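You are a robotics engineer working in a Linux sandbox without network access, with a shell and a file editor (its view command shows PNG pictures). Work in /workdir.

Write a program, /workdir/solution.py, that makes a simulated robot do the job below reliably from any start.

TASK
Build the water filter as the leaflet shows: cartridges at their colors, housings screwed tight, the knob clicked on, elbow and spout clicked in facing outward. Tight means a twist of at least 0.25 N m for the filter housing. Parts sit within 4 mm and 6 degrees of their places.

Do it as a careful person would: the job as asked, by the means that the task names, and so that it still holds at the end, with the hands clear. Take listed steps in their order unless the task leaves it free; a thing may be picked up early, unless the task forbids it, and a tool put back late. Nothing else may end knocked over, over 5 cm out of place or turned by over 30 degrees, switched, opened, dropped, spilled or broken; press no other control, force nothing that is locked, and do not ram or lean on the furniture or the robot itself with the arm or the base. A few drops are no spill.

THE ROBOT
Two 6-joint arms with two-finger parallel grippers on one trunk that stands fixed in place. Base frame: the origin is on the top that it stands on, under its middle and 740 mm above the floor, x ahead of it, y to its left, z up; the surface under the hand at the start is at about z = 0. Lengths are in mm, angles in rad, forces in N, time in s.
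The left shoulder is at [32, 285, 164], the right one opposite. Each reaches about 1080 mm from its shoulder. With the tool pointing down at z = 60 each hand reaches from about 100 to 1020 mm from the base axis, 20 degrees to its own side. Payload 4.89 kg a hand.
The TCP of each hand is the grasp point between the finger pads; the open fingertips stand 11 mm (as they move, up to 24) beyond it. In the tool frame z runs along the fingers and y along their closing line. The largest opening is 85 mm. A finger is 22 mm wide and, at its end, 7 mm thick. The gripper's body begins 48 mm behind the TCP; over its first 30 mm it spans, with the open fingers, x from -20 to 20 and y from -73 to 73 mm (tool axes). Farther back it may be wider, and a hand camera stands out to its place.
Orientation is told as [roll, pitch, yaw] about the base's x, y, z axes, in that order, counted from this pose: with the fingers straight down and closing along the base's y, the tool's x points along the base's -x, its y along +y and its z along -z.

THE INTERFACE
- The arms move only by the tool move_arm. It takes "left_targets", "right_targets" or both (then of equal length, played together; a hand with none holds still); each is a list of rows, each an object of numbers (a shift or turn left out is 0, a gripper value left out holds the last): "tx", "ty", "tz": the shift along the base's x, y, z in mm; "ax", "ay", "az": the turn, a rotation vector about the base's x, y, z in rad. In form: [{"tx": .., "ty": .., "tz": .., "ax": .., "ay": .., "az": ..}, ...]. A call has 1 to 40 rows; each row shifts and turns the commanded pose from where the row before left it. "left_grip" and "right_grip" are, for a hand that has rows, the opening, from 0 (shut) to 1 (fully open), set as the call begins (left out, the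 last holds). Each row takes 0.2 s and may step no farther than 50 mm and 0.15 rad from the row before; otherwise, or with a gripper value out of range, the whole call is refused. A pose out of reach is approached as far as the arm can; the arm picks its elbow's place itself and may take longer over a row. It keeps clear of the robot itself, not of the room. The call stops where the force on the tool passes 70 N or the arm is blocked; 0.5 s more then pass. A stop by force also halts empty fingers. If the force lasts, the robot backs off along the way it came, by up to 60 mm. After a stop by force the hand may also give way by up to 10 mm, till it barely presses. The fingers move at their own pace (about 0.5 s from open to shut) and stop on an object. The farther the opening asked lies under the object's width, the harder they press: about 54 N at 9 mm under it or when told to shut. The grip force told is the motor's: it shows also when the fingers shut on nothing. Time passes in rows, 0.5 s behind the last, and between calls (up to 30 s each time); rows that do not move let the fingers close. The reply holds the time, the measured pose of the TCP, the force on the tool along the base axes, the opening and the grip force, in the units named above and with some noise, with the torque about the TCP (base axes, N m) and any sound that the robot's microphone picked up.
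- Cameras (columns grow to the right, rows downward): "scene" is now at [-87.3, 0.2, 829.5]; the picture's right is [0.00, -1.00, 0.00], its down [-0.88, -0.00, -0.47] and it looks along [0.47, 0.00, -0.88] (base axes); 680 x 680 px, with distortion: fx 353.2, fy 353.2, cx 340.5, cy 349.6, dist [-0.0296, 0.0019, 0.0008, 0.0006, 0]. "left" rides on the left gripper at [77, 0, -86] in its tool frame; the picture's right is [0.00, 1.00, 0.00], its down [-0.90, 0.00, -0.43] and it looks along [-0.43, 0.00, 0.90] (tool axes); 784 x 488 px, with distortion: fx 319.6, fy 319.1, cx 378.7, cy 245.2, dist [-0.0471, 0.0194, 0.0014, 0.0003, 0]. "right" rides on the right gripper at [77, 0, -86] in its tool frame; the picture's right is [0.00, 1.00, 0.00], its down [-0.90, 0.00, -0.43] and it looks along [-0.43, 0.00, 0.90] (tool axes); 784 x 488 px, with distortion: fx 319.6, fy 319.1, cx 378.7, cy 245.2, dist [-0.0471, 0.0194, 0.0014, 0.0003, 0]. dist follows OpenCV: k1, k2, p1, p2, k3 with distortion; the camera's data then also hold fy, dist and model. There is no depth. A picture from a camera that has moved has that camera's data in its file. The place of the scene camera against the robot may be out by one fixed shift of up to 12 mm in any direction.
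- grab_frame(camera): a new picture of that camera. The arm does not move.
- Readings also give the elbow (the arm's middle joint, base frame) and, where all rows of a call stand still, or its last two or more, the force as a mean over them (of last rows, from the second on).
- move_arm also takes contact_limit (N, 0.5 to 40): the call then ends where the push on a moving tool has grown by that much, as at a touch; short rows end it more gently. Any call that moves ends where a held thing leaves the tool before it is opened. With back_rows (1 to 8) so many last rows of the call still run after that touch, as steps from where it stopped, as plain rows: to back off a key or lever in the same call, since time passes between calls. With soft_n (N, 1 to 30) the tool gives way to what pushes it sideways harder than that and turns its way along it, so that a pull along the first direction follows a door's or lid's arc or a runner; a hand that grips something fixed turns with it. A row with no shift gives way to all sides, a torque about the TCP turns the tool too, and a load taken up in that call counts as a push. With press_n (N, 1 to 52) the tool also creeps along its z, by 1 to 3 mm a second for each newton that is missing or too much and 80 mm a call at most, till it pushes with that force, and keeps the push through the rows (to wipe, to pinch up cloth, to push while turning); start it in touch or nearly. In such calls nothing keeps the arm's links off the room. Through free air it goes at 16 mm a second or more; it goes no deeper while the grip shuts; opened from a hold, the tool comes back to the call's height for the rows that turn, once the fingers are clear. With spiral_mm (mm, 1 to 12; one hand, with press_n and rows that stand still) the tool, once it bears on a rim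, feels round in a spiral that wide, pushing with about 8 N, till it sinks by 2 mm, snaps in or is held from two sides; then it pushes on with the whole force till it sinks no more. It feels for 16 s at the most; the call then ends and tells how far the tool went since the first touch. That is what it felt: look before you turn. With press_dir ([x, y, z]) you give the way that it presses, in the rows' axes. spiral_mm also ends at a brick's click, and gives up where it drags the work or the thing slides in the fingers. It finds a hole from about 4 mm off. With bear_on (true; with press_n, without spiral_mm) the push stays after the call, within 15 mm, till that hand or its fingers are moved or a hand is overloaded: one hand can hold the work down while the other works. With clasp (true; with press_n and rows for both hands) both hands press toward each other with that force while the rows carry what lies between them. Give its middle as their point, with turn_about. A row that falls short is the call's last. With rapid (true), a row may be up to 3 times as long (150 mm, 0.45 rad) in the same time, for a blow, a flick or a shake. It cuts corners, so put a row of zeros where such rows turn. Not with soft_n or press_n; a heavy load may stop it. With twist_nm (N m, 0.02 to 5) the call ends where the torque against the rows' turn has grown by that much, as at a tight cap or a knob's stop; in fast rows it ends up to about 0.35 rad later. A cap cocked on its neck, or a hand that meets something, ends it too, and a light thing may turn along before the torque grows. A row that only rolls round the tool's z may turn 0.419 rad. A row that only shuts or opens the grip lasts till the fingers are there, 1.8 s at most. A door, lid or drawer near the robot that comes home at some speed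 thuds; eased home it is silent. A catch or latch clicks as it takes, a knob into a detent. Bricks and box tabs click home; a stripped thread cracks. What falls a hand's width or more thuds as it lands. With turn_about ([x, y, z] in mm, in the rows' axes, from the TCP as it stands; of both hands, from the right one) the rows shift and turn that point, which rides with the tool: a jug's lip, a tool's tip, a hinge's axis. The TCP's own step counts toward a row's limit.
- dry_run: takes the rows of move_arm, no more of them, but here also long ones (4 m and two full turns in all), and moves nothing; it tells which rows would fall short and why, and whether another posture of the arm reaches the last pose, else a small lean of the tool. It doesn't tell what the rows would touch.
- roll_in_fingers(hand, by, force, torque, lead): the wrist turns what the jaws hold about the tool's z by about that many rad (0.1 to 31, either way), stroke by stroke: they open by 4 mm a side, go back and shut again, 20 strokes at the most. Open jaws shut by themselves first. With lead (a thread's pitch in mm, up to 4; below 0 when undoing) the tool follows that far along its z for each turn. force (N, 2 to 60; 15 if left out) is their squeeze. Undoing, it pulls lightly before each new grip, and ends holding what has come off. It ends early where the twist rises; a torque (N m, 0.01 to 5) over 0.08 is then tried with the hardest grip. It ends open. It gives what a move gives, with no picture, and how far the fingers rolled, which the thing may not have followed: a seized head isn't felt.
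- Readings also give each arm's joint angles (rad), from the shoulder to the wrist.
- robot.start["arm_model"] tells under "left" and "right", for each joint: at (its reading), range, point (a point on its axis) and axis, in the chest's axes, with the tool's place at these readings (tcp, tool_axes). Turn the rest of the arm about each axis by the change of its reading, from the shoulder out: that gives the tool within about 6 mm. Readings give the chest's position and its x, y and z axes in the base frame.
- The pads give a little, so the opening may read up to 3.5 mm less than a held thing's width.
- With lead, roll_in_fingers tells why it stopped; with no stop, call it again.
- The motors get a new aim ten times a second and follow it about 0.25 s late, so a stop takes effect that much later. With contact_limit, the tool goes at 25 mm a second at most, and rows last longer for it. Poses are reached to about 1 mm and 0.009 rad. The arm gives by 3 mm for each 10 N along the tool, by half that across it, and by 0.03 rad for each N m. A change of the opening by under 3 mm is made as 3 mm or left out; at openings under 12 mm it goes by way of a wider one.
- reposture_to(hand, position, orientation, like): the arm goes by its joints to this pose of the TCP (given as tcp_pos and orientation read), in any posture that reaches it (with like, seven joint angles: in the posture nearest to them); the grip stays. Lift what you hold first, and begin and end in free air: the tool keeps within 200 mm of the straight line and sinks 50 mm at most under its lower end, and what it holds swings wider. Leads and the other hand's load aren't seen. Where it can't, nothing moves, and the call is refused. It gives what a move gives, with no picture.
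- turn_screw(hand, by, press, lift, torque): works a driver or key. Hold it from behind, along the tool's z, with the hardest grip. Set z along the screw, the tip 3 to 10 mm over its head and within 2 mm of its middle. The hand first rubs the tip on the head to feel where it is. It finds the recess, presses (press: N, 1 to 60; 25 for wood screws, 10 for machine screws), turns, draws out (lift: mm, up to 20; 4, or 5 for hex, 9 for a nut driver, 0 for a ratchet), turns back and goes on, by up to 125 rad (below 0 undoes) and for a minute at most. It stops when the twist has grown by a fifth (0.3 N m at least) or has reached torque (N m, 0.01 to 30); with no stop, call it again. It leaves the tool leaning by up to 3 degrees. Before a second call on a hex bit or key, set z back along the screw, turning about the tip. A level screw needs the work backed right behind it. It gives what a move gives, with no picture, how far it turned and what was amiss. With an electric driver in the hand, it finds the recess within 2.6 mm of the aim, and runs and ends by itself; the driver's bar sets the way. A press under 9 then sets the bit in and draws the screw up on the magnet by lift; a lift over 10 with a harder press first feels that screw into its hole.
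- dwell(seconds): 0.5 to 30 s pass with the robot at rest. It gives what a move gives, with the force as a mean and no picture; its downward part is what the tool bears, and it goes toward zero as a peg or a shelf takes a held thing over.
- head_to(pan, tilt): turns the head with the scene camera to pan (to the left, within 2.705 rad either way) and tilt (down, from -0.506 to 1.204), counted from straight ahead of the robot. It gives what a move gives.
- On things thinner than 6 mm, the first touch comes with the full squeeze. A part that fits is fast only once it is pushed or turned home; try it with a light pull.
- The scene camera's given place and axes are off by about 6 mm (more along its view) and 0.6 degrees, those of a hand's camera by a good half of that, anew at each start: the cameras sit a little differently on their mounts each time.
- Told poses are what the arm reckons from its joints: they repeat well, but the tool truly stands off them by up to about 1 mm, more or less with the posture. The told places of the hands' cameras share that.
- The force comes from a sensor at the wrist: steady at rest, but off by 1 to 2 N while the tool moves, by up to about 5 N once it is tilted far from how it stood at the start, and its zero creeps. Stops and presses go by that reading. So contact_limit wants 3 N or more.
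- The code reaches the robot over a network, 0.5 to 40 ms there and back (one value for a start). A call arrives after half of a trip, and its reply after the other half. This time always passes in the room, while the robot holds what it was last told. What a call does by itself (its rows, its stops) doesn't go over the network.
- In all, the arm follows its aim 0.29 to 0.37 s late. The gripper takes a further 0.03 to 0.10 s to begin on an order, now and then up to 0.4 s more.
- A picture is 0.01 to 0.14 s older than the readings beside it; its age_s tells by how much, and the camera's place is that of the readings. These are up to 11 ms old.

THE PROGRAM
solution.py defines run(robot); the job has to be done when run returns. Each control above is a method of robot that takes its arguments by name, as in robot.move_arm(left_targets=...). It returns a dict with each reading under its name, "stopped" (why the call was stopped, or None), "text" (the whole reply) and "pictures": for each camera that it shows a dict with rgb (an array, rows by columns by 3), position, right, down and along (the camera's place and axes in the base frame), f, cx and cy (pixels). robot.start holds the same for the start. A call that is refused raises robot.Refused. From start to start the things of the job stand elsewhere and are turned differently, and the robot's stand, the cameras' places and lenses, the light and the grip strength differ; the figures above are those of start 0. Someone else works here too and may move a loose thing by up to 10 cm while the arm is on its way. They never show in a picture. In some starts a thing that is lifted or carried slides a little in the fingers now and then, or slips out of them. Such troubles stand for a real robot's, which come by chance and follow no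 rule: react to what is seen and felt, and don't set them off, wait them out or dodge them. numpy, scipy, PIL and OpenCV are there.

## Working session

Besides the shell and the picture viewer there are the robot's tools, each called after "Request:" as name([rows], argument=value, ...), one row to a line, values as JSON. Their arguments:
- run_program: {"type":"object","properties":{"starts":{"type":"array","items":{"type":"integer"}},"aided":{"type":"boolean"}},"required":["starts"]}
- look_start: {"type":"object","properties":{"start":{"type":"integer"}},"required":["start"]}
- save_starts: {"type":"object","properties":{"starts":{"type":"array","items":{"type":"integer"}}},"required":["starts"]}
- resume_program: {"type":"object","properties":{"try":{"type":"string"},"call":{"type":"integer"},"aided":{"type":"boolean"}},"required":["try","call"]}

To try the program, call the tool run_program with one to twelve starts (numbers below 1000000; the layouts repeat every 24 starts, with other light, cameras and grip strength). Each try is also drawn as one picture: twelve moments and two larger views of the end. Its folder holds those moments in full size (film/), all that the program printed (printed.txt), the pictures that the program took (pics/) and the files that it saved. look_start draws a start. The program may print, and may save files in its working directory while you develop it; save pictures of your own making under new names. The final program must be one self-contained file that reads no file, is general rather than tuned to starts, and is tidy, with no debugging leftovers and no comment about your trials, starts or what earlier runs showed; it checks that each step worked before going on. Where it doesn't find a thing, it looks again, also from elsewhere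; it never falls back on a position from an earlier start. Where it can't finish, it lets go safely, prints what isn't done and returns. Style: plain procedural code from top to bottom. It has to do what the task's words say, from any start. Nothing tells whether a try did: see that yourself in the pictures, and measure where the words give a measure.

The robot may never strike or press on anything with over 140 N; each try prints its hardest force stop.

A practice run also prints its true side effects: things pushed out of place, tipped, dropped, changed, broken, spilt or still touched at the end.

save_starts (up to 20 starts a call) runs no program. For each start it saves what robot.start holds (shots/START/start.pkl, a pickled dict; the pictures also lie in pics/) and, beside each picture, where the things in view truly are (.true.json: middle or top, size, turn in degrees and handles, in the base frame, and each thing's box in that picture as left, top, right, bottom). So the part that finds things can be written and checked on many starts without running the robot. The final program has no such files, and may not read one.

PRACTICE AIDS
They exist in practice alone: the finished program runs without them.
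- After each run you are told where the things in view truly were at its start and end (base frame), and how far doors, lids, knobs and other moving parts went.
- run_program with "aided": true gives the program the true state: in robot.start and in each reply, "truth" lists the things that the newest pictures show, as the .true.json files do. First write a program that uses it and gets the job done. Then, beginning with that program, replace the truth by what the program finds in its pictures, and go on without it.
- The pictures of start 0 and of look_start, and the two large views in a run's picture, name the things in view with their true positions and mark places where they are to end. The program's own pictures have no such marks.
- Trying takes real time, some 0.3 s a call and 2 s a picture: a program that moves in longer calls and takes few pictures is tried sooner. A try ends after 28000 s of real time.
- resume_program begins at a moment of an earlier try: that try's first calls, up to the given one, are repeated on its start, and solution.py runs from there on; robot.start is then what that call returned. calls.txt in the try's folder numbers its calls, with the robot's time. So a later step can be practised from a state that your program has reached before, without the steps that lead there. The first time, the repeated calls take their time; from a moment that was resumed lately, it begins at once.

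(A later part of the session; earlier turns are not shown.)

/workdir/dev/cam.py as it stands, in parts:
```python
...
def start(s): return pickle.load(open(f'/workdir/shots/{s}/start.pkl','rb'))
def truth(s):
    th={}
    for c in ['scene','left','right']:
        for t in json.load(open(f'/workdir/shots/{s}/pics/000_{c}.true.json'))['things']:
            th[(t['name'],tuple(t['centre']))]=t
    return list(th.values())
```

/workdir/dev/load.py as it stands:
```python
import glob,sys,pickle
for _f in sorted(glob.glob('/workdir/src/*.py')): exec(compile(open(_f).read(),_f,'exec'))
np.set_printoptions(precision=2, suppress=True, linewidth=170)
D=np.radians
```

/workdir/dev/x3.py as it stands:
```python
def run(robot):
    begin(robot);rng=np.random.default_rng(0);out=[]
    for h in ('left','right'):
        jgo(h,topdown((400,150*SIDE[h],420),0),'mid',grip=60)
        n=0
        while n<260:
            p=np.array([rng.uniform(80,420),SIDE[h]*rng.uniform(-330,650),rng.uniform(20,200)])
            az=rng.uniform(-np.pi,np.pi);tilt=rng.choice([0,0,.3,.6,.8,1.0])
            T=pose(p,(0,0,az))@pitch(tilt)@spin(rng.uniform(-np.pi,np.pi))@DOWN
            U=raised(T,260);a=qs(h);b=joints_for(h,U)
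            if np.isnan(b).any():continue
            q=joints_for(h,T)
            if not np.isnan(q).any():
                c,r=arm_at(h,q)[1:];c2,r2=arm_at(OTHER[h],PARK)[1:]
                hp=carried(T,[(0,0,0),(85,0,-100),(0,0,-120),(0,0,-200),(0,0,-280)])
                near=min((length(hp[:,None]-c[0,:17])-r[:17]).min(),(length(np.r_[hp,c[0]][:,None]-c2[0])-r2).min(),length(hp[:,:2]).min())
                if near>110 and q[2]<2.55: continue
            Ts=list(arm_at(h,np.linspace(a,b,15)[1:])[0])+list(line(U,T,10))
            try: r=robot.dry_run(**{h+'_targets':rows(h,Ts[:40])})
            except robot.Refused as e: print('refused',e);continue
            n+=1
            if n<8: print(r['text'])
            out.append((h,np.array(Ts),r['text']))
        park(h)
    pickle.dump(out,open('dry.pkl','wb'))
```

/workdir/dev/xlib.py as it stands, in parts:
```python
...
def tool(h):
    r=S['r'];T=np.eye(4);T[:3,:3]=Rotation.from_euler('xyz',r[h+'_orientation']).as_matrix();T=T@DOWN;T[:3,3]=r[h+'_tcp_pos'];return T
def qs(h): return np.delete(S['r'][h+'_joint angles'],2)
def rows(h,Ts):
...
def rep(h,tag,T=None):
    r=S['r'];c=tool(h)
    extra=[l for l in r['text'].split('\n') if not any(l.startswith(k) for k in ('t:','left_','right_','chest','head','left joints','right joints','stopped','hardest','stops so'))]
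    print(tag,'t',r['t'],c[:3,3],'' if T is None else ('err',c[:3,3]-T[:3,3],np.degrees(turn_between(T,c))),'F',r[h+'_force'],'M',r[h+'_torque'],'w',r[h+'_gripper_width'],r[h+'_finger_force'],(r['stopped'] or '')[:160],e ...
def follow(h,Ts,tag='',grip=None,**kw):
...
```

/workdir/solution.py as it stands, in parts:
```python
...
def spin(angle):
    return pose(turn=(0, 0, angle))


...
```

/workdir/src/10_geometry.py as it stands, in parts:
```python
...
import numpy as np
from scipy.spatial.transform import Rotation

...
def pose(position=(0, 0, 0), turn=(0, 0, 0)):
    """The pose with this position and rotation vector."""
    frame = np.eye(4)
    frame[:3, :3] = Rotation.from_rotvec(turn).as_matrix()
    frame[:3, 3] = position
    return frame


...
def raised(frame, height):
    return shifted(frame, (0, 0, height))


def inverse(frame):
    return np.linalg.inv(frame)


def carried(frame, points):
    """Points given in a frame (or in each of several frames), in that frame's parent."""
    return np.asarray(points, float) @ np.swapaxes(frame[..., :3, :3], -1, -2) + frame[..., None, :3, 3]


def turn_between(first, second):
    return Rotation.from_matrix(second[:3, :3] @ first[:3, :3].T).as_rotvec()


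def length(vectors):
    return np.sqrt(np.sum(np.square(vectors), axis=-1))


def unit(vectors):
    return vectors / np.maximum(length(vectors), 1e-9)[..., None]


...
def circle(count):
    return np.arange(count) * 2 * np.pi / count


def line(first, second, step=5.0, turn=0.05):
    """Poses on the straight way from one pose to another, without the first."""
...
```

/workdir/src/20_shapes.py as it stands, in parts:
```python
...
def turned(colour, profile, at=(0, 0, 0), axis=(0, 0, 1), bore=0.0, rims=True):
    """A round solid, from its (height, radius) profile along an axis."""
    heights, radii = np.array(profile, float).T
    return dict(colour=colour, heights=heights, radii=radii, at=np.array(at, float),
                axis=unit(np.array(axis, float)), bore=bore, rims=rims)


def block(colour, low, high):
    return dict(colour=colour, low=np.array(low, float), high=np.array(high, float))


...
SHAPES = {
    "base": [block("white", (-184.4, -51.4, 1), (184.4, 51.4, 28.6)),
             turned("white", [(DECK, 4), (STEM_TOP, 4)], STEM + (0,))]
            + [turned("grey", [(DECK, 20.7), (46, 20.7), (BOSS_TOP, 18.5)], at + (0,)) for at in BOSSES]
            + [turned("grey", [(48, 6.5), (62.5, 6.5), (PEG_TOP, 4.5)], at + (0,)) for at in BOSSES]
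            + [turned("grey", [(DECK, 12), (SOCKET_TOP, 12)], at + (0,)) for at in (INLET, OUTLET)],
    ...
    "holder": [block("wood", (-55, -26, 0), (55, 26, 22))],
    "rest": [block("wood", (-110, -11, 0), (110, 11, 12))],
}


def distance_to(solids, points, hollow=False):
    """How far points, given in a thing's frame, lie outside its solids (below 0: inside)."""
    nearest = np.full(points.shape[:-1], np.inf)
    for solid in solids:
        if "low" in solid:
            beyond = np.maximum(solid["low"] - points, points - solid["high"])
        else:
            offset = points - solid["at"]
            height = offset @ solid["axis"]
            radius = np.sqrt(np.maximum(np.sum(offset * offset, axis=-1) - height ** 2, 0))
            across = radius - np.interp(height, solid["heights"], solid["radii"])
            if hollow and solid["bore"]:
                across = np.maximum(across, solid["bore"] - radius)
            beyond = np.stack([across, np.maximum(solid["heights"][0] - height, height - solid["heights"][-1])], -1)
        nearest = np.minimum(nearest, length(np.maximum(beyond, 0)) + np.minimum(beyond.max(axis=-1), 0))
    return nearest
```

View /workdir/start0/pics/000_scene.png

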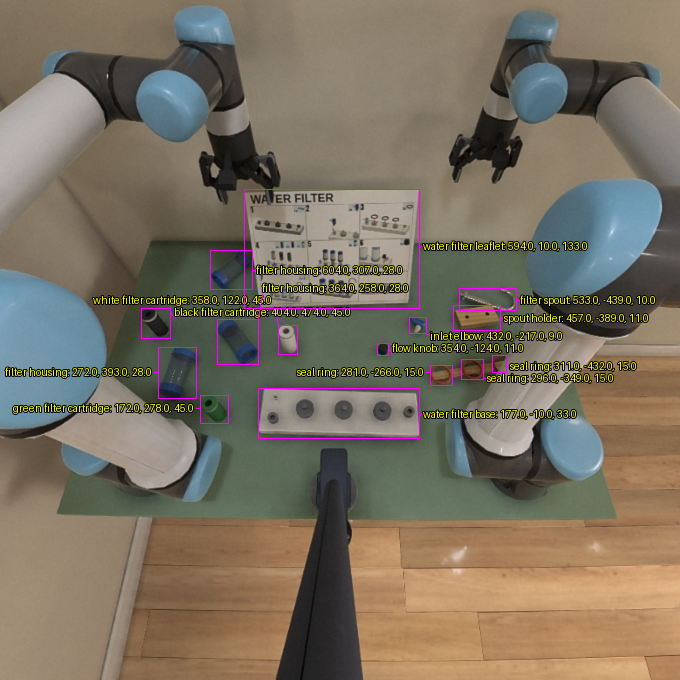

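```bash
cd /workdir && python3 - <<'EOF'
import re
p='src/20_shapes.py'
s=open(p).read()
s=s.replace('''    heights, radii = np.array(profile, float).T
    return dict(colour=colour, heights=heights, radii=radii, at=np.array(at, float),
                axis=unit(np.array(axis, float)), bore=bore, rims=rims)
''','''    heights, radii = np.array(profile, float).T
    at, axis = np.array(at, float), unit(np.array(axis, float))
    ends, spread = at + heights[[0, -1], None] * axis, radii.max() * np.sqrt(1.0001 - axis ** 2)
    return dict(colour=colour, heights=heights, radii=radii, at=at, axis=axis, bore=bore, rims=rims,
                low=ends.min(axis=0) - spread, high=ends.max(axis=0) + spread)
''')
s=s.replace('''        if "low" in solid:
            beyond''','''        if "axis" not in solid:
            beyond''')
s=s.replace('''    "rest": [block("wood", (-110, -11, 0), (110, 11, 12))],
}
''','''    "rest": [block("wood", (-110, -11, 0), (110, 11, 12))],
    "leaflet": [block("paper", (-210, 0, 0), (210, 1, 327))],
}
LEAFLET_LEAN = 0.627


def bounds(solids):
    return np.min([solid["low"] for solid in solids], axis=0), np.max([solid["high"] for solid in solids], axis=0)


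def moved(solids, frame):
    """Round solids given in a frame, in that frame's parent."""
    return [turned(solid["colour"], np.stack([solid["heights"], solid["radii"]], 1), carried(frame, solid["at"])[0],
                   frame[:3, :3] @ solid["axis"], solid["bore"], solid["rims"]) for solid in solids]
''')
open(p,'w').write(s)
EOF
cat > src/30_arm.py <<'EOF'


# ---------------------------------------------------------------- the arms

SIDE = {"left": 1.0, "right": -1.0}
OTHER = {"left": "right", "right": "left"}
DOWN = np.diag([-1.0, 1.0, -1.0, 1.0])
UP = np.array([0.0, 0.0, 1.0])
# The left arm's measures; the right arm is its mirror image.
SHOULDER = np.array([60.0, 420.0, 164.0])
UPPER_ARM, FOREARM, WRIST_ASIDE, WRIST_AHEAD, HAND_LENGTH = 425.0, 392.0, 134.0, 100.0, 242.0
JOINT_LOW = np.array([-1.6, -1.3, 0.35, -1.05, 0.3, -3.0])
JOINT_HIGH = np.array([1.6, 1.6, 2.73, 4.6, 2.6, 3.0])
# About how far the hand goes for a radian of each joint.
JOINT_LEVERS = np.array([600.0, 600.0, 450.0, 300.0, 280.0, 100.0])
# Out of the other arm's way and out of the scene camera's view of the table.
PARKED = np.array([1.0, -0.25, 1.0, 2.3, 2.4, 0.0])
FULL_OPENING = 85.0


def joints_for(hand, tools):
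    """The six joint angles for tool poses, elbow up; nan where a pose is out of reach."""
    mirror = np.array([1, SIDE[hand], 1])
    tool_x, tool_z = tools[..., :3, 0] * mirror, tools[..., :3, 2] * mirror
    wrist = tools[..., :3, 3] * mirror - SHOULDER - HAND_LENGTH * tool_z
    with np.errstate(invalid="ignore", divide="ignore"):
        bearing = np.arctan2(wrist[..., 1], wrist[..., 0]) + np.arcsin(WRIST_ASIDE / length(wrist[..., :2]))
        ahead = np.stack([np.cos(bearing), np.sin(bearing), 0 * bearing], -1)
        aside = np.cross(UP, ahead)
        link = np.cross(tool_z, aside)
        bend = np.arctan2(length(link), -np.sum(tool_z * aside, -1))
        link = unit(link)
        end = wrist - WRIST_AHEAD * link
        out, up = np.sum(end * ahead, -1), end[..., 2]
        elbow = np.arccos((out ** 2 + up ** 2 - UPPER_ARM ** 2 - FOREARM ** 2) / (2 * UPPER_ARM * FOREARM))
        lift = np.arctan2(out, up) - np.arctan2(FOREARM * np.sin(elbow), UPPER_ARM + FOREARM * np.cos(elbow))
        nod = lift + elbow + np.arctan2(link[..., 2], np.sum(link * ahead, -1))
        roll = np.arctan2(np.sum(np.cross(tool_z, link) * tool_x, -1), -np.sum(link * tool_x, -1))
        joints = np.stack([-bearing, lift, elbow, nod, bend, roll], -1)
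        joints[~np.all((joints > JOINT_LOW) & (joints < JOINT_HIGH), -1)] = np.nan
    return joints


def spheres_along(rods):
    """Spheres (x, y, z, radius) strung along rods (one end, other end, radius, count)."""
    strings = [np.linspace(a, b, count, axis=-2) for a, b, _, count in rods]
    return np.concatenate([np.insert(string, 3, rod[2], axis=-1) for string, rod in zip(strings, rods)], axis=-2)


def spheres_in(frames, spheres):
    centres = carried(frames, spheres[:, :3])
    return np.concatenate([centres, np.broadcast_to(spheres[:, 3:], centres.shape[:-1] + (1,))], axis=-1)


def arm_at(hand, joints):
    """For rows of joint angles: the tool poses, and spheres that fill the arm's links, by name."""
    swing, lift, elbow, nod, bend, roll = np.atleast_2d(joints).T[..., None]
    ahead = np.hstack([np.cos(swing), -np.sin(swing), 0 * swing])
    aside = np.cross(UP, ahead)
    knee = SHOULDER + UPPER_ARM * (np.sin(lift) * ahead + np.cos(lift) * UP)
    end = knee + FOREARM * (np.sin(lift + elbow) * ahead + np.cos(lift + elbow) * UP)
    link = np.cos(lift + elbow - nod) * ahead - np.sin(lift + elbow - nod) * UP
    wrist = end - WRIST_ASIDE * aside + WRIST_AHEAD * link
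    tool_z = -np.cos(bend) * aside - np.sin(bend) * np.cross(link, aside)
    tool_x = -np.cos(roll) * link + np.sin(roll) * np.cross(tool_z, link)
    mirror = np.array([1, SIDE[hand], 1])
    tools = np.tile(np.eye(4), (len(swing), 1, 1))
    tools[:, :3, 0], tools[:, :3, 2] = tool_x * mirror, tool_z * mirror
    tools[:, :3, 1] = np.cross(tools[:, :3, 2], tools[:, :3, 0])
    tools[:, :3, 3] = (wrist + HAND_LENGTH * tool_z) * mirror
    rods = dict(mount=[(SHOULDER - 140 * UP + 0 * aside, SHOULDER + 20 * UP + 0 * aside, 82, 5),
                       (SHOULDER - 60 * aside, SHOULDER - 160 * aside, 84, 5)],
                shoulder=[(SHOULDER - 80 * aside, SHOULDER - 185 * aside, 82, 5)],
                upper=[(SHOULDER - 138 * aside, knee - 138 * aside, 62, 8)],
                forearm=[(knee - 150 * aside, knee, 66, 4), (knee, end, 46, 9)],
                wrist=[(end + 20 * aside, end - 100 * aside, 44, 4),
                       (wrist - (WRIST_AHEAD + 20) * link, wrist - 20 * tool_z, 44, 4)])
    return tools, {name: spheres_along(rods[name]) * np.append(mirror, 1) for name in rods}


def fingertip(opening):
    """How far the fingertips stand beyond the TCP; the fingers swing on links."""
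    return np.sqrt(57.5 ** 2 - (opening / 2 - 5.6) ** 2) - 32.8


def finger_spheres(opening):
    """Spheres that fill both fingers, in the tool frame."""
    half, tip = opening / 2, fingertip(opening)
    rods = [((x, half + 3.75, tip - 3.3), (x, half + 3.75, tip - 34), 3.75, 6) for x in (-7.7, 0, 7.7)]
    for x in (-1, 1):
        rods += [((5 * x, half + 7, tip - 12), (5 * x, half + 7, tip - 36), 6.5, 4),
                 ((5 * x, half + 13, tip - 40), (5 * x, half + 23, tip - 52), 10, 2),
                 ((10 * x, half + 9, tip - 46), (10 * x, 16, -72), 10, 5)]
    finger = spheres_along(rods + [((0, half + 23, tip - 56), (0, 49 + opening / 7, -62 - opening / 3.5), 15, 3)])
    return np.vstack([finger, finger * (1, -1, 1, 1)])


# The gripper's body with its camera, in the tool frame, and the mast of the scene camera.
PALM = spheres_along([((0, -9, -68), (0, 9, -68), 21, 2), ((0, -28, -88), (0, 28, -88), 22, 3),
                      ((0, 0, -125), (0, 0, -290), 42, 6), ((-38, 0, -96), (-38, 0, -108), 24, 2),
                      ((82, -6, -100), (82, 6, -100), 28, 2), ((45, 0, -122), (60, 0, -118), 18, 2)])
MAST = spheres_along([((0, 0, 30), (0, 0, 80), 45, 2), ((-40, 0, 110), (40, 0, 110), 28, 4),
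                      ((0, 0, 100), (-87, 0, 830), 14, 25), ((-87, 0, 790), (-87, 0, 850), 50, 2)])
EOF
cat > src/40_paths.py <<'EOF'


# ---------------------------------------------------------------- keeping clear

FAR = 40.0
NO_LOAD = np.zeros((0, 4))


def new_thing(kind, frame, solids=None):
    return dict(kind=kind, pose=frame, solids=solids or SHAPES[kind])


def gaps_to(things, spheres):
    """How far each sphere stays from the things, up to FAR."""
    flat = spheres.reshape(-1, 4)
    gaps = np.full(len(flat), FAR)
    for thing in things:
        low, high = bounds(thing["solids"])
        middle = carried(thing["pose"], (low + high) / 2)[0]
        half = np.abs(thing["pose"][:3, :3]) @ (high - low) / 2 + FAR
        near = np.flatnonzero(flat[:, 2] - flat[:, 3] < middle[2] + half[2])
        near = near[np.all(np.abs(flat[near, :2] - middle[:2]) < half[:2] + flat[near, 3:], axis=1)]
        if len(near):
            distance = distance_to(thing["solids"], carried(inverse(thing["pose"]), flat[near, :3]), hollow=True)
            gaps[near] = np.minimum(gaps[near], distance - flat[near, 3])
    return gaps.reshape(spheres.shape[:-1])


def gap_between(first, second):
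    """The least gap between two sets of spheres, for each row of them."""
    a, b = first[..., :3], second[..., :3]
    square = np.sum(a * a, -1)[..., None] + np.sum(b * b, -1)[..., None, :] - 2 * a @ np.swapaxes(b, -1, -2)
    return (np.sqrt(np.maximum(square, 0)) - first[..., 3:] - second[..., None, :, 3]).min(axis=(-1, -2))


def arm_spheres(job, hand, joints=None):
    """Spheres that fill a whole arm, as it stands unless joint angles are given."""
    tools, links = arm_at(hand, joints_now(job, hand) if joints is None else joints)
    in_hand = spheres_in(tools, np.vstack([PALM, finger_spheres(job["opening"][hand])[::5]]))
    return np.concatenate(list(links.values()) + [in_hand], axis=1)[0]


def room(job, hand, joints, opening, load=NO_LOAD, skip=(), at_table=False):
    """For rows of joint angles: how much room is left round the arm, its hand and its load.

    The other arm is taken to be parked. The things in skip do not count, nor with at_table the table
    under the fingers and the load. Gaps that cannot be large (to the robot itself) count fourfold.
    """
    rooms = np.full(len(joints), -FAR)
    reached = np.flatnonzero(~np.isnan(joints).any(axis=1))
    things = [thing for thing in job["things"] + job["walls"] if not any(thing is other for other in skip)]
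    other_arm = arm_spheres(job, OTHER[hand], PARKED)
    for rows in np.array_split(reached, len(reached) // 300 + 1) if len(reached) else []:
        tools, links = arm_at(hand, joints[rows])
        fingers = spheres_in(tools, np.vstack([finger_spheres(opening), load]))
        palm = spheres_in(tools, PALM)
        arm = np.concatenate([links["upper"][:, 1:], links["forearm"], links["wrist"]], axis=1)
        end = np.concatenate([links["wrist"], palm, fingers[:, ::5]], axis=1)
        own = np.minimum.reduce([gap_between(end, np.concatenate([links["mount"], links["upper"]], axis=1)),
                                 gap_between(np.concatenate([arm, palm], axis=1), MAST),
                                 gap_between(np.concatenate([links["forearm"], end], axis=1), other_arm)])
        over_shoulder = length(links["wrist"][:, -1, :2] - (SHOULDER * (1, SIDE[hand], 1))[:2]) - WRIST_ASIDE
        gaps = [4 * (own - job["self margin"]), 4 * (gaps_to(things, links["shoulder"]).min(axis=1) - 3),
                over_shoulder - 10]
        for spheres, slack, low in (fingers, 0, at_table), (palm, 3, False), (arm, 8, False):
            over_table = spheres[..., 2] - spheres[..., 3] + (FAR if low else 0)
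            gaps.append(np.minimum(gaps_to(things, spheres), over_table).min(axis=1) - slack)
        rooms[rows] = np.min(gaps, axis=0)
    return rooms


def joint_distance(first, second):
    return length((first - second) * JOINT_LEVERS)


def joint_line(first, second):
    return np.linspace(first, second, int(joint_distance(first, second) / 14) + 2)


def find_way(job, hand, goal, wanted):
    """Joint angles that lead from where the arm is to the goal with the wanted room, or None.

    The shortest route through a net of raised and random postures is tried, until one is clear.
    """
    opening, load = job["opening"][hand], load_of(job, hand)
    ends = np.array([joints_now(job, hand), goal])
    end_rooms = room(job, hand, ends, opening, load)

    def clear(joints):
        needed = np.min(end_rooms - 1 + 0.1 * joint_distance(joints[:, None], ends), axis=1)
        return room(job, hand, joints, opening, load) >= np.minimum(np.nan_to_num(needed, nan=wanted), wanted)

    random = np.random.default_rng(0)
    postures = np.vstack([ends, ends.mean(axis=0)])
    tools = arm_at(hand, postures)[0]
    nodes = np.vstack([joints_for(hand, raised(tools, height)) for height in (30, 70, 120, 180, 260)] + [PARKED])
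    nodes = nodes[~np.isnan(nodes).any(axis=1)]
    seeds = np.vstack([postures, nodes])
    nodes = np.vstack([nodes, np.clip(random.choice(seeds, 120) + random.normal(0, 0.3, (120, 6)), JOINT_LOW, JOINT_HIGH)])
    nodes = np.vstack([ends, nodes[clear(nodes)]])
    costs = joint_distance(nodes[:, None], nodes) ** 1.1 + 250
    checked = set()
    for _ in range(120):
        before = dijkstra(costs, indices=0, return_predecessors=True)[1]
        if before[1] < 0:
            break
        route = [1]
        while route[0]:
            route.insert(0, before[route[0]])
        for a, b in zip(route, route[1:]):
            if (a, b) not in checked and not clear(joint_line(nodes[a], nodes[b])).all():
                costs[a, b] = costs[b, a] = 0
                break
            checked.add((a, b))
        else:
            return nodes[route]
    return None


def load_of(job, hand):
    """Small spheres all over what a hand holds, in its tool frame."""
    held = job["held"][hand]
    return NO_LOAD if held is None else load_spheres(held["kind"], held["in hand"])


def load_spheres(kind, in_hand):
    return np.insert(carried(in_hand, skin(SHAPES[kind], 16)[0]), 3, 1.0, axis=1)


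# ---------------------------------------------------------------- moving

def tool_now(job, hand):
    reading = job["reading"]
    return pose(reading[hand + "_tcp_pos"], Rotation.from_euler("xyz", reading[hand + "_orientation"]).as_rotvec()) @ DOWN


def joints_now(job, hand):
    return np.delete(job["reading"][hand + "_joint angles"], 2)


def apart(first, second):
    """How far two tool poses lie apart; a turn counts as it shows 80 mm from its axis."""
    return max(length(first[:3, 3] - second[:3, 3]), 80 * length(turn_between(first, second)))


def move(job, hand, goals, step=45.0, turn=0.14, opening=None, **options):
    """Goes straight through the goals, with the options of move_arm. Tells why it was stopped, if it was.

    The rows count from the pose last commanded, which is kept track of as the hand's aim.
    """
    rows, last = [], job["aim"][hand]
    for goal in goals:
        for frame in line(last, goal, step, turn):
            row = np.r_[frame[:3, 3] - last[:3, 3], turn_between(last, frame)]
            rows.append(dict(zip(("tx", "ty", "tz", "ax", "ay", "az"), row.tolist())))
            last = frame
    if opening is not None:
        options[hand + "_grip"], job["opening"][hand] = opening / FULL_OPENING, opening
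    for first in range(0, len(rows), 40):
        job["reading"] = job["robot"].move_arm(**{hand + "_targets": rows[first:first + 40]}, **options)
        if job["reading"]["stopped"]:
            break
    stopped, now = job["reading"]["stopped"], tool_now(job, hand)
    job["aim"][hand] = now if stopped or apart(now, last) > 1.5 else last
    return stopped


def grip(job, hand, opening):
    """Sets the fingers and tells the opening that they come to."""
    move(job, hand, [job["aim"][hand]], opening=opening)
    job["opening"][hand] = job["reading"][hand + "_gripper_width"]
    return job["opening"][hand]


def go_straight(job, hand, goal, within=1.5, step=25.0):
    """Goes straight to a pose in free air and comes to rest there."""
    for _ in range(4):
        stopped = move(job, hand, [goal, goal], step)
        miss = apart(tool_now(job, hand), goal)
        if stopped or miss > 20:
            raise RuntimeError("the %s arm was stopped on a straight way" % hand)
        if miss < within:
            break
        job["aim"][hand] = tool_now(job, hand)


def travel(job, hand, goal):
    """Takes a hand to a pose by a clear way, after parking the other one."""
    if hand != job["working hand"]:
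        park(job, job["working hand"])
        job["working hand"] = hand
    follow_way(job, hand, goal)


def park(job, hand):
    if joint_distance(joints_now(job, hand), PARKED) > 20:
        follow_way(job, hand, arm_at(hand, PARKED)[0][0])


def follow_way(job, hand, goal):
    joints = joints_for(hand, goal)
    if np.isnan(joints).any():
        raise RuntimeError("a pose is out of the %s arm's reach" % hand)
    for _ in range(3):
        ways = (find_way(job, hand, joints, wanted) for wanted in (28, 14, 5))
        way = next((way for way in ways if way is not None), None)
        if way is None:
            raise RuntimeError("the %s arm finds no clear way" % hand)
        goals = []
        for first, second in zip(way, way[1:]):
            tools = arm_at(hand, joint_line(first, second))[0]
            effort = np.cumsum([0] + [max(length(b[:3, 3] - a[:3, 3]) / 42, length(turn_between(a, b)) / 0.13) + 1e-6
                                      for a, b in zip(tools, tools[1:])])
            shares = np.interp(np.linspace(0, effort[-1], int(effort[-1]) + 2), effort, np.linspace(0, 1, len(effort)))
            goals += list(arm_at(hand, first + np.r_[shares[1:], 1][:, None] * (second - first))[0])
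        if move(job, hand, goals[:-2] + [goal, goal]):
            raise RuntimeError("the %s arm was stopped on its way" % hand)
        if apart(tool_now(job, hand), goal) < 12:
            return
        job["self margin"] += 4
    raise RuntimeError("the %s arm does not get to its goal" % hand)
EOF
python3 - <<'EOF'
p='/workdir/src/10_geometry.py'
s=open(p).read()
s=s.replace("from scipy.spatial.transform","from scipy.sparse.csgraph import dijkstra\nfrom scipy.spatial.transform")
open(p,'w').write(s)
p='/workdir/src/20_shapes.py'
s=open(p).read()
s+='''

def square_to(axis):
    """Two directions square to an axis and to each other."""
    first = unit(np.cross(axis, (0, 1, 0) if abs(axis[1]) < 0.9 else (1, 0, 0)))
    return first, np.cross(axis, first)


def spread(low, high, step):
    """The middles of equal pieces, about a step long, between two values."""
    count = max(1, round((high - low) / step))
    return low + (high - low) * (np.arange(count) + 0.5) / count


def skin(solids, step):
    """Points all over the outside of solids, about a step apart, with their normals and colours."""
    points, normals, colours = [], [], []
    for solid in solids:
        patches = []
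        if "axis" not in solid:
            for axis, (side, sign) in itertools.product(range(3), (("low", -1), ("high", 1))):
                ticks = [spread(low, high, step) for low, high in zip(solid["low"], solid["high"])]
                ticks[axis] = solid[side][axis]
                patches.append((np.stack(np.meshgrid(*ticks), -1).reshape(-1, 3), sign * np.eye(3)[axis]))
        else:
            heights, radii = solid["heights"], solid["radii"]
            hoops = [(height, np.interp(height, heights, radii), 0) for height in spread(heights[0], heights[-1], step)]
            for end, sign in (0, -1), (-1, 1):
                hoops += [(heights[end], radius, sign) for radius in spread(solid["bore"], radii[end], step)]
            first, second = square_to(solid["axis"])
            for height, radius, sign in hoops:
                angles = circle(max(4, round(2 * np.pi * radius / step)))[:, None] + height
                outward = np.cos(angles) * first + np.sin(angles) * second
                patches.append((solid["at"] + height * solid["axis"] + radius * outward,
                                sign * solid["axis"] if sign else outward))
        for patch, normal in patches:
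            points.append(patch)
            normals.append(np.broadcast_to(normal, patch.shape))
            colours += [solid["colour"]] * len(patch)
    points, normals = np.vstack(points), np.vstack(normals)
    outside = distance_to(solids, points + 1.5 * normals, hollow=True) > 0
    return points[outside], normals[outside], np.array(colours)[outside]
'''
open(p,'w').write(s)
EOF
cat > dev/t10.py <<'EOF'
exec(open('/workdir/dev/load.py').read())
import time
for k in SHAPES: print(k,len(skin(SHAPES[k],16)[0]),len(skin(SHAPES[k],6)[0]))
for s in range(24):
    st=pickle.load(open(f'/workdir/shots/{s}/start.pkl','rb'))
    job=dict(reading=st,things=[],opening=dict(left=85,right=85),held=dict(left=None,right=None))
    job['self margin']=10
    job['walls']=[new_thing('wall',pose(),[block('',(770,-2000,-100),(900,2000,2000)),block('',(-500,640,-100),(900,800,2000)),block('',(160,-700,0),(800,700,170)),block('',(560,-400,0),(800,400,270))])]
    out=[]
    for h in SIDE:
        t=time.time();q=joints_now(job,h);e=apart(arm_at(h,q)[0][0],tool_now(job,h))
        r=room(job,h,np.array([q,PARKED]),85);w=find_way(job,h,PARKED,28)
        out.append((tool_now(job,h)[:3,3],round(e,1),r,None if w is None else len(w),round(time.time()-t,2)))
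    print(s,*out[0],*out[1])
EOF
python3 dev/t10.py
```

```text
base 460 3159
elbow 35 106
ring 31 80
white cartridge 50 343
black cartridge 50 343
green cartridge 50 343
housing 113 667
knob 13 83
spout 73 267
holder 62 540
rest 58 460
leaflet 1132 7808
0 [529.1 186.4 337.1] 0.3 [32. 32.] 2 0.03 [ 660.5 -325.1  300.2] 0.4 [11.2 32. ] 2 0.02
1 [561.    9.2 301.7] 0.5 [20.18 32.  ] 2 0.02 [ 434.2 -431.3  339.7] 0.6 [-226.81   32.  ] 2 0.03
2 [545.5 375.9 307.9] 0.6 [-78.3  32. ] 2 0.03 [ 531.1 -180.8  337.8] 0.3 [32. 32.] 2 0.02
3 [522.1 205.9 353.2] 0.3 [32. 32.] 2 0.02 [ 639.4 -392.6  313.5] 0.8 [-77.57  32.  ] 2 0.03
4 [546.9 124.3 290.5] 0.5 [10.06 32.  ] 2 0.02 [ 588.1 -362.5  262.1] 0.9 [-46.92  32.  ] 2 0.02
5 [438.  404.6 354.6] 0.5 [-173.48   32.  ] 2 0.03 [474.9   5.6 271.3] 0.3 [32. 32.] 2 0.02
6 [385.1 -54.5 337.1] 0.3 [32. 32.] 2 0.02 [ 394.1 -453.4  315.6] 0.4 [-301.9   32. ] 2 0.03
7 [628.4  77.7 261.5] 0.6 [-19.74  32.  ] 2 0.02 [ 637.3 -482.7  263. ] 0.7 [-186.78   32.  ] 2 0.03
8 [557.8 215.2 254. ] 0.8 [-9.74 32.  ] 3 0.11 [ 611.9 -406.9  256.3] 0.4 [-102.93   32.  ] 2 0.03
9 [489.  274.7 314.2] 0.3 [32. 32.] 2 0.02 [ 603.8 -258.4  291.9] 0.6 [ 9.87 32.  ] 2 0.02
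10 [517.1 307.4 254.4] 0.3 [25.23 32.  ] 3 0.07 [ 535.7 -165.3  357.3] 0.3 [32. 32.] 2 0.02
11 [582.4 411.8 285.8] 0.4 [-118.77   32.  ] 2 0.03 [ 551.3 -104.5  305.6] 0.5 [24.14 32.  ] 2 0.02
12 [585.8 432.  262.8] 0.6 [-145.21   32.  ] 2 0.03 [557.9 -59.7 268.2] 0.6 [-9.12 32.  ] 2 0.02
13 [474.5  21.1 286.2] 0.5 [32. 32.] 2 0.02 [ 518.  -407.   292.3] 1.0 [-136.67   32.  ] 2 0.02
14 [600.4 313.5 252.7] 0.4 [-29.1  32. ] 2 0.02 [ 513.2 -226.5  350.1] 0.6 [32. 32.] 2 0.02
15 [556.9  67.  340.9] 0.3 [32. 32.] 2 0.02 [ 480.8 -288.7  357.6] 1.1 [32. 32.] 2 0.02
16 [552.9  94.9 317.1] 0.6 [32. 32.] 2 0.02 [ 493.7 -448.9  343.6] 0.4 [-214.48   32.  ] 2 0.03
17 [527.3 192.  309.6] 0.6 [32. 32.] 2 0.02 [ 568.6 -302.1  261. ] 0.5 [-20.41  32.  ] 2 0.02
18 [519.8 211.  332.2] 1.1 [32. 32.] 2 0.02 [ 502.5 -248.9  305.6] 0.5 [32. 32.] 2 0.02
19 [552.5 329.4 281.5] 0.3 [-5.77 32.  ] 2 0.02 [ 549.2 -114.4  341.9] 0.6 [32. 32.] 2 0.02
20 [580.1 325.2 256.4] 0.7 [-24.97  32.  ] 2 0.03 [ 590.8 -127.   268.2] 1.0 [-14.49  32.  ] 2 0.02
21 [558.2  55.5 316.8] 0.8 [32. 32.] 2 0.03 [ 348.5 -750.2  259.4] 0.6 [-364.   32.] None 0.72
22 [602.  161.7 251.9] 0.5 [-29.42  32.  ] 2 0.02 [ 673.3 -388.3  300.6] 0.5 [-64.47  32.  ] 2 0.03
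23 [521.  312.4 345.9] 0.3 [17.1 32. ] 2 0.03 [ 549.1 -113.1  312.1] 0.6 [31.07 32.  ] 2 0.02
```

```bash
cd /workdir && python3 - <<'EOF'
p='/workdir/src/40_paths.py'
s=open(p).read()
s=s.replace('''def arm_spheres(job, hand, joints=None):
    """Spheres that fill a whole arm, as it stands unless joint angles are given."""
    tools, links = arm_at(hand, joints_now(job, hand) if joints is None else joints)
    in_hand = spheres_in(tools, np.vstack([PALM, finger_spheres(job["opening"][hand])[::5]]))
''','''def arm_spheres(hand, joints):
    """Spheres that fill a whole arm with its open hand."""
    tools, links = arm_at(hand, joints)
    in_hand = spheres_in(tools, np.vstack([PALM, finger_spheres(FULL_OPENING)[::5]]))
''')
s=s.replace("skip=(), at_table=False):","skip=(), at_table=False, other_joints=PARKED):")
s=s.replace('''    The other arm is taken to be parked. The things in skip do not count, nor with at_table the table
    under the fingers and the load. Gaps that cannot be large (to the robot itself) count fourfold.
''','''    The things in skip do not count, nor with at_table the table under the fingers and the load.
    Gaps that cannot be large (to the robot itself, under its shoulder) count fourfold.
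''')
s=s.replace('''    things = [thing for thing in job["things"] + job["walls"] if not any(thing is other for other in skip)]
    other_arm = arm_spheres(job, OTHER[hand], PARKED)
''','''    things = [thing for thing in job["things"] if not any(thing is other for other in skip)]
    other_arm = arm_spheres(OTHER[hand], other_joints)
''')
s=s.replace("np.minimum(gaps_to(things, spheres), over_table)",'np.minimum(gaps_to(things + job["walls"], spheres), over_table)')
s=s.replace('''    end_rooms = room(job, hand, ends, opening, load)
''','''    other_joints = joints_now(job, OTHER[hand])
    end_rooms = room(job, hand, ends, opening, load, other_joints=other_joints)
''')
s=s.replace('''        return room(job, hand, joints, opening, load) >= np.minimum(np.nan_to_num(needed, nan=wanted), wanted)
''','''        return room(job, hand, joints, opening, load, other_joints=other_joints) >= np.minimum(needed, wanted)
''')
open(p,'w').write(s)
EOF
cat > dev/x4.py <<'EOF'
import pickle
np.set_printoptions(precision=2, suppress=True, linewidth=170)
def view_of(job, hand, point, distance, yaw):
    tools=[];costs=[]
    for lean,way,off,far in itertools.product((0,.25,.5),circle(8),(0,-.5,.5,-1,1,-2,2),(0,60)):
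        if lean==0 and way: continue
        tools.append(pose(point,(lean*np.cos(way),lean*np.sin(way),0))@spin(yaw+off)@DOWN@pose((0,0,-distance-far)))
        costs.append(2*lean+abs(off)+far/100)
    tools=np.array(tools)
    r=room(job,hand,joints_for(hand,tools),job['opening'][hand])
    c=np.array(costs)+10*(r<15)+10*(r<5)
    i=np.argmin(c)
    return tools[i] if r[i]>5 else None
def run(robot):
    job=dict(robot=robot,reading=robot.start,things=[],opening=dict(left=85,right=85),held=dict(left=None,right=None))
    job['self margin']=10;job['working hand']='left'
    job['aim']={h:tool_now(job,h) for h in SIDE}
    walls=[block('',(775,-2000,-100),(900,2000,2000)),block('',(-500,640,-100),(900,800,2000)),block('',(160,-700,0),(800,700,170))]
    job['walls']=[new_thing('wall',pose(),walls+[block('',(600,-400,0),(800,400,270))])]
    data=[];truth={}
    def shot(cam,tag):
        r=robot.grab_frame(camera=cam)
        p=dict(r['pictures'][cam]);rgb=p.pop('rgb')
        p['png']=cv2.imencode('.png',rgb)[1]
        data.append(dict(tag=tag,camera=cam,pic=p,truth=r.get('truth'),read={k:v for k,v in r.items() if k not in('pictures','truth','text')},before={k:v for k,v in job['reading'].items() if k not in('pictures','truth','text','arm_model')}))
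        for t in r.get('truth',[]): truth[t['name']]=t
    order=sorted(SIDE,key=lambda h:-SIDE[h]*tool_now(job,h)[1,3])
    for h in order: park(job,h)
    shot('scene','scene')
    b=truth['water filter base'];B=pose(b['centre'][:2]+[30],(0,0,np.radians(b['yaw'])))
    l=truth['water filter leaflet']
    L=pose(l['centre'][:2]+[0],(0,0,np.radians(l['yaw'])))@pose((0,-96,0),(-LEAFLET_LEAN,0,0))
    job['walls']=[new_thing('wall',pose(),walls)];job['things']=[new_thing('leaflet',L,[block('',(-210,0,0),(210,100,327))])]
    for h in 'right','left':
        s=SIDE[h]
        views=[('survey',(240,s*410,0),230,s*1.57),('survey',(500,s*420,0),230,s*.4),('survey',(420,s*170,0),230,0)]
        views+=[('cal',B[:3,3],d,y) for d,y in((175,-s*2.2),(260,-s*.8),(175,s*.8),(260,s*2.2))]
        for tag,p,d,y in views:
            T=view_of(job,h,np.array(p,float),d,y)
            if T is None: print('no view',h,tag,p);continue
            try: travel(job,h,T)
            except RuntimeError as e: print(e,job['reading']['text'][-300:]);continue
            shot(h,tag)
    print('margin',job['self margin'],'t',job['reading']['t'])
    pickle.dump(data,open('data.pkl','wb'))
EOF
cat > dev/mk.sh <<'EOF'
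cd /workdir; cat src/[1-4]* dev/$1 > solution.py
EOF
sh dev/mk.sh x4.py; python3 -c "import solution"
```

```text
(no output)
```

Request:
run_program(starts=[0,21], aided=true)

```text
start 0: the program crashed; ended at 10 s after 3 calls; force stops 0; side effects: none; picture: runs/032_start0/film.png
truly, at the start (base frame, mm): water filter base middle [177.0, -10.0, 33.0], turned 89.0 degrees; seal ring middle [281.0, -266.0, 15.0], turned -80.0 degrees; white filter cartridge middle [358.0, 122.0, 45.0], turned 51.0 degrees; seal ring middle [296.0, -349.0, 15.0], turned -80.0 degrees; black filter cartridge middle [404.0, 474.0, 45.0], turned -133.0 degrees; seal ring middle [311.0, -432.0, 15.0], turned -80.0 degrees; green filter cartridge middle [172.0, 278.0, 45.0], turned 60.0 degrees; filter housing middle [364.0, 258.0, 28.0], turned 39.0 degrees; filter housing middle [272.0, 393.0, 28.0], turned 173.0 degrees; filter housing middle [604.0, 307.0, 28.0], turned -35.0 degrees; inlet elbow middle [432.0, -217.0, 9.0], turned -32.0 degrees; flow knob middle [354.0, -124.0, 11.0], turned -126.0 degrees; filter spout middle [533.0, -439.0, 10.0], turned -20.0 degrees; water filter leaflet middle [594.0, 10.0, 133.0], turned -87.0 degrees; spout holder middle [457.0, -389.0, 11.0], turned -79.0 degrees
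truly, at the end (base frame, mm): water filter base middle [177.0, -10.0, 33.0], turned 89.0 degrees; seal ring middle [281.0, -266.0, 15.0], turned -80.0 degrees; white filter cartridge middle [358.0, 122.0, 45.0], turned 51.0 degrees; seal ring middle [296.0, -349.0, 15.0], turned -80.0 degrees; black filter cartridge middle [404.0, 474.0, 45.0], turned -133.0 degrees; seal ring middle [311.0, -432.0, 15.0], turned -80.0 degrees; green filter cartridge middle [172.0, 278.0, 45.0], turned 60.0 degrees; filter housing middle [364.0, 258.0, 28.0], turned 39.0 degrees; filter housing middle [272.0, 393.0, 28.0], turned 173.0 degrees; filter housing middle [604.0, 307.0, 28.0], turned -35.0 degrees; inlet elbow middle [432.0, -217.0, 9.0], turned -32.0 degrees; flow knob middle [354.0, -124.0, 11.0], turned -126.0 degrees; filter spout middle [533.0, -439.0, 10.0], turned -20.0 degrees
Traceback (most recent call last):
  File "solution.py", line 572, in run
    l=truth['water filter leaflet']
      ~~~~~^^^^^^^^^^^^^^^^^^^^^^^^
KeyError: 'water filter leaflet'

start 21: the program crashed; ended at 0 s after 0 calls; force stops 0; side effects: none; picture: runs/032_start21/film.png
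truly, at the start (base frame, mm): water filter base middle [287.0, -140.0, 33.0], turned -13.0 degrees; seal ring middle [244.0, -311.0, 15.0], turned -92.0 degrees; white filter cartridge middle [212.0, 85.0, 45.0], turned -28.0 degrees; seal ring middle [241.0, -395.0, 15.0], turned -92.0 degrees; black filter cartridge middle [254.0, 398.0, 45.0], turned 167.0 degrees; seal ring middle [238.0, -479.0, 15.0], turned -92.0 degrees; green filter cartridge middle [120.0, 179.0, 45.0], turned -76.0 degrees; filter housing middle [369.0, 64.0, 28.0], turned -92.0 degrees; filter housing middle [274.0, 249.0, 28.0], turned 82.0 degrees; filter housing middle [412.0, 212.0, 28.0], turned 20.0 degrees; inlet elbow middle [428.0, -294.0, 9.0], turned 72.0 degrees; flow knob middle [306.0, -276.0, 11.0], turned 88.0 degrees; filter spout middle [444.0, -447.0, 10.0], turned -16.0 degrees; water filter leaflet middle [643.0, -104.0, 133.0], turned -88.0 degrees; spout holder middle [483.0, -433.0, 11.0], turned -71.0 degrees; seal rest middle [241.0, -395.0, 6.0], turned -92.0 degrees
truly, at the end (base frame, mm): water filter base middle [287.0, -140.0, 33.0], turned -13.0 degrees; seal ring middle [244.0, -311.0, 15.0], turned -92.0 degrees; white filter cartridge middle [212.0, 85.0, 45.0], turned -28.0 degrees; seal ring middle [241.0, -395.0, 15.0], turned -92.0 degrees; black filter cartridge middle [254.0, 398.0, 45.0], turned 167.0 degrees; seal ring middle [238.0, -479.0, 15.0], turned -92.0 degrees; green filter cartridge middle [120.0, 179.0, 45.0], turned -76.0 degrees; filter housing middle [369.0, 64.0, 28.0], turned -92.0 degrees; filter housing middle [274.0, 249.0, 28.0], turned 82.0 degrees; filter housing middle [412.0, 212.0, 28.0], turned 20.0 degrees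; inlet elbow middle [428.0, -294.0, 9.0], turned 72.0 degrees; flow knob middle [306.0, -276.0, 11.0], turned 88.0 degrees; filter spout middle [444.0, -447.0, 10.0], turned -16.0 degrees; water filter leaflet middle [643.0, -104.0, 133.0], turned -88.0 degrees; spout holder middle [483.0, -433.0, 11.0], turned -71.0 degrees; seal rest middle [241.0, -395.0, 6.0], turned -92.0 degrees
Traceback (most recent call last):
  File "solution.py", line 569, in run
    for h in order: park(job,h)
                    ~~~~^^^^^^^
  File "solution.py", line 517, in park
    follow_way(job, hand, arm_at(hand, PARKED)[0][0])
    ~~~~~~~~~~^^^^^^^^^^^^^^^^^^^^^^^^^^^^^^^^^^^^^^^
  File "solution.py", line 528, in follow_way
    raise RuntimeError("the %s arm finds no clear way" % hand)
RuntimeError: the right arm finds no clear way
```

```bash
cd /workdir && cat > dev/t10.py <<'EOF'
exec(open('/workdir/dev/load.py').read())
import time
for s in range(24):
    st=pickle.load(open(f'/workdir/shots/{s}/start.pkl','rb'))
    job=dict(reading=st,things=[],opening=dict(left=85,right=85),held=dict(left=None,right=None))
    job['self margin']=10
    job['walls']=[new_thing('wall',pose(),[block('',(770,-2000,-100),(900,2000,2000)),block('',(-500,640,-100),(900,800,2000)),block('',(160,-700,0),(800,700,170)),block('',(600,-400,0),(800,400,270))])]
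    out=[]
    for h in SIDE:
        t=time.time();q=joints_now(job,h);e=apart(arm_at(h,q)[0][0],tool_now(job,h))
        r=room(job,h,np.array([q,PARKED]),85,other_joints=joints_now(job,OTHER[h]));w=find_way(job,h,PARKED,28)
        out.append((q,r,None if w is None else len(w)))
    print(s,*out[0],*out[1])
EOF
python3 dev/t10.py; cat runs/032_start0/calls.txt; ls runs/032_start0/pics; cat runs/032_start0/pics/*scene.true.json | head -c 600
```

```text
0 [0.2  0.04 1.56 1.59 1.57 0.2 ] [32. 32.] 2 [-0.07  0.24  1.42  1.66  1.57 -0.07] [18.62 32.  ] 2
1 [0.48 0.34 1.28 1.62 1.57 0.48] [32. 32.] 2 [-0.4  -0.34  1.87  1.52  1.57 -0.4 ] [12.91 32.  ] 2
2 [-0.19 -0.05  1.72  1.67  1.57 -0.19] [24.62 32.  ] 2 [0.21 0.04 1.55 1.59 1.57 0.21] [32. 32.] 2
3 [ 0.17 -0.    1.56  1.55  1.57  0.17] [32. 32.] 2 [-0.19  0.17  1.47  1.64  1.57 -0.19] [13.67 32.  ] 2
4 [0.31 0.15 1.55 1.7  1.57 0.31] [32. 32.] 2 [-0.14  0.07  1.72  1.79  1.57 -0.15] [ 1.13 32.  ] 3
5 [-0.32 -0.33  1.82  1.49  1.57 -0.32] [20.98 32.  ] 2 [0.57 0.22 1.52 1.74 1.57 0.57] [32. 32.] 2
6 [0.73 0.16 1.43 1.59 1.57 0.73] [32. 32.] 2 [-0.51 -0.45  1.99  1.54  1.57 -0.51] [ 3.83 32.  ] 2
7 [0.34 0.39 1.32 1.71 1.57 0.34] [-19.74  32.  ] 2 [-0.34  0.19  1.58  1.77  1.57 -0.34] [-1.16 32.  ] 2
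8 [0.14 0.09 1.71 1.8  1.57 0.14] [27.22 32.  ] 3 [-0.22  0.13  1.67  1.79  1.57 -0.22] [-23.15  32.  ] 2
9 [ 0.03 -0.14  1.78  1.64  1.57  0.03] [32. 32.] 2 [0.05 0.15 1.55 1.7  1.57 0.05] [ 9.87 32.  ] 2
10 [-0.05 -0.07  1.88  1.81  1.57 -0.05] [32. 32.] 2 [0.24 0.07 1.47 1.54 1.57 0.24] [32. 32.] 2
11 [-0.24  0.04  1.68  1.73  1.57 -0.24] [ 8.71 32.  ] 2 [0.34 0.18 1.48 1.66 1.57 0.34] [32. 32.] 2
12 [-0.28  0.06  1.72  1.78  1.57 -0.28] [ 2.36 32.  ] 3 [0.41 0.27 1.47 1.74 1.57 0.41] [30.83 32.  ] 2
13 [0.53 0.17 1.54 1.71 1.57 0.53] [32. 32.] 2 [-0.27 -0.12  1.82  1.71  1.57 -0.27] [18.8 32. ] 2
14 [-0.05  0.13  1.68  1.8   1.57 -0.05] [-12.39  32.  ] 3 [ 0.13 -0.04  1.6   1.56  1.57  0.13] [32. 32.] 2
15 [0.4  0.24 1.31 1.55 1.57 0.4 ] [32. 32.] 2 [-0.01 -0.17  1.7   1.53  1.57 -0.01] [32. 32.] 2
16 [0.35 0.2  1.43 1.63 1.57 0.35] [32. 32.] 2 [-0.38 -0.19  1.75  1.56  1.57 -0.38] [ 9.97 32.  ] 2
17 [0.19 0.03 1.64 1.67 1.57 0.19] [32. 32.] 2 [-0.03  0.05  1.74  1.79  1.57 -0.03] [19.54 32.  ] 3
18 [ 0.16 -0.01  1.62  1.61  1.57  0.16] [32. 32.] 2 [ 0.08 -0.08  1.76  1.67  1.57  0.08] [32. 32.] 2
19 [-0.09 -0.01  1.75  1.74  1.57 -0.09] [32. 32.] 2 [0.33 0.16 1.41 1.57 1.57 0.33] [32. 32.] 2
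20 [-0.08  0.07  1.73  1.8   1.57 -0.08] [ 8.47 32.  ] 3 [0.28 0.25 1.49 1.74 1.57 0.28] [-2.4 32. ] 2
21 [0.41 0.26 1.35 1.61 1.57 0.41] [32. 32.] 2 [-1.16 -0.15  1.94  1.78  1.57 -1.16] [-16.01  32.  ] None
22 [0.22 0.24 1.54 1.78 1.57 0.22] [-13.8  32. ] 3 [-0.17  0.26  1.4   1.65  1.57 -0.17] [11.01 32.  ] 2
23 [-0.06 -0.09  1.66  1.57  1.57 -0.06] [32. 32.] 2 [0.33 0.17 1.48 1.65 1.57 0.33] [32. 32.] 2
1 5.1 s move_arm
2 9.6 s move_arm
3 9.6 s grab_frame
000_left.json
000_left.png
000_right.json
000_right.png
000_scene.json
000_scene.png
004_scene.json
004_scene.pngcat: 'runs/032_start0/pics/*scene.true.json': No such file or directory
```

View /workdir/shots/21/pics/000_scene.png

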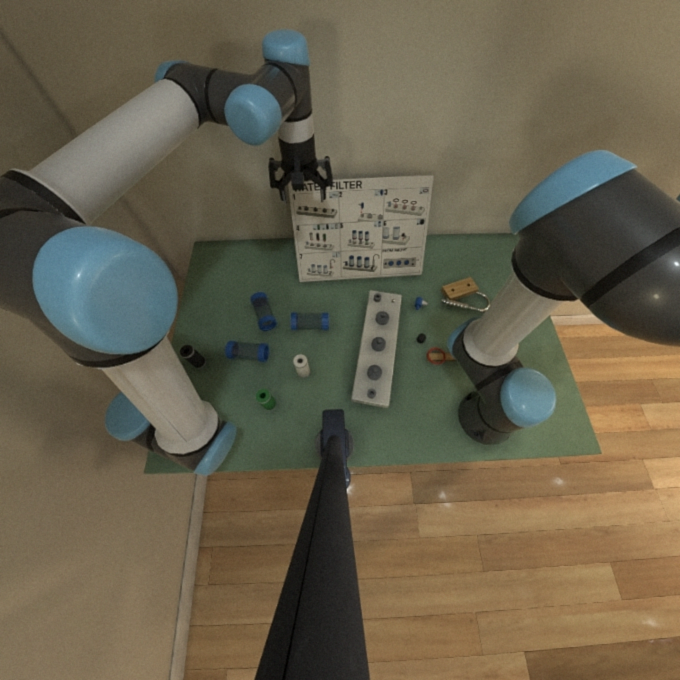

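```bash
cd /workdir && python3 - <<'EOF'
p='dev/x4.py'
s=open(p).read()
s=s.replace("block('',(160,-700,0),(800,700,170))]","block('',(160,-700,0),(800,700,120)),block('',(380,-700,0),(800,700,175))]")
s=s.replace("data=[];truth={}","data=[];truth={t['name']:t for t in robot.start['truth']}")
open(p,'w').write(s)
EOF
sh dev/mk.sh x4.py
```

```text
(no output)
```

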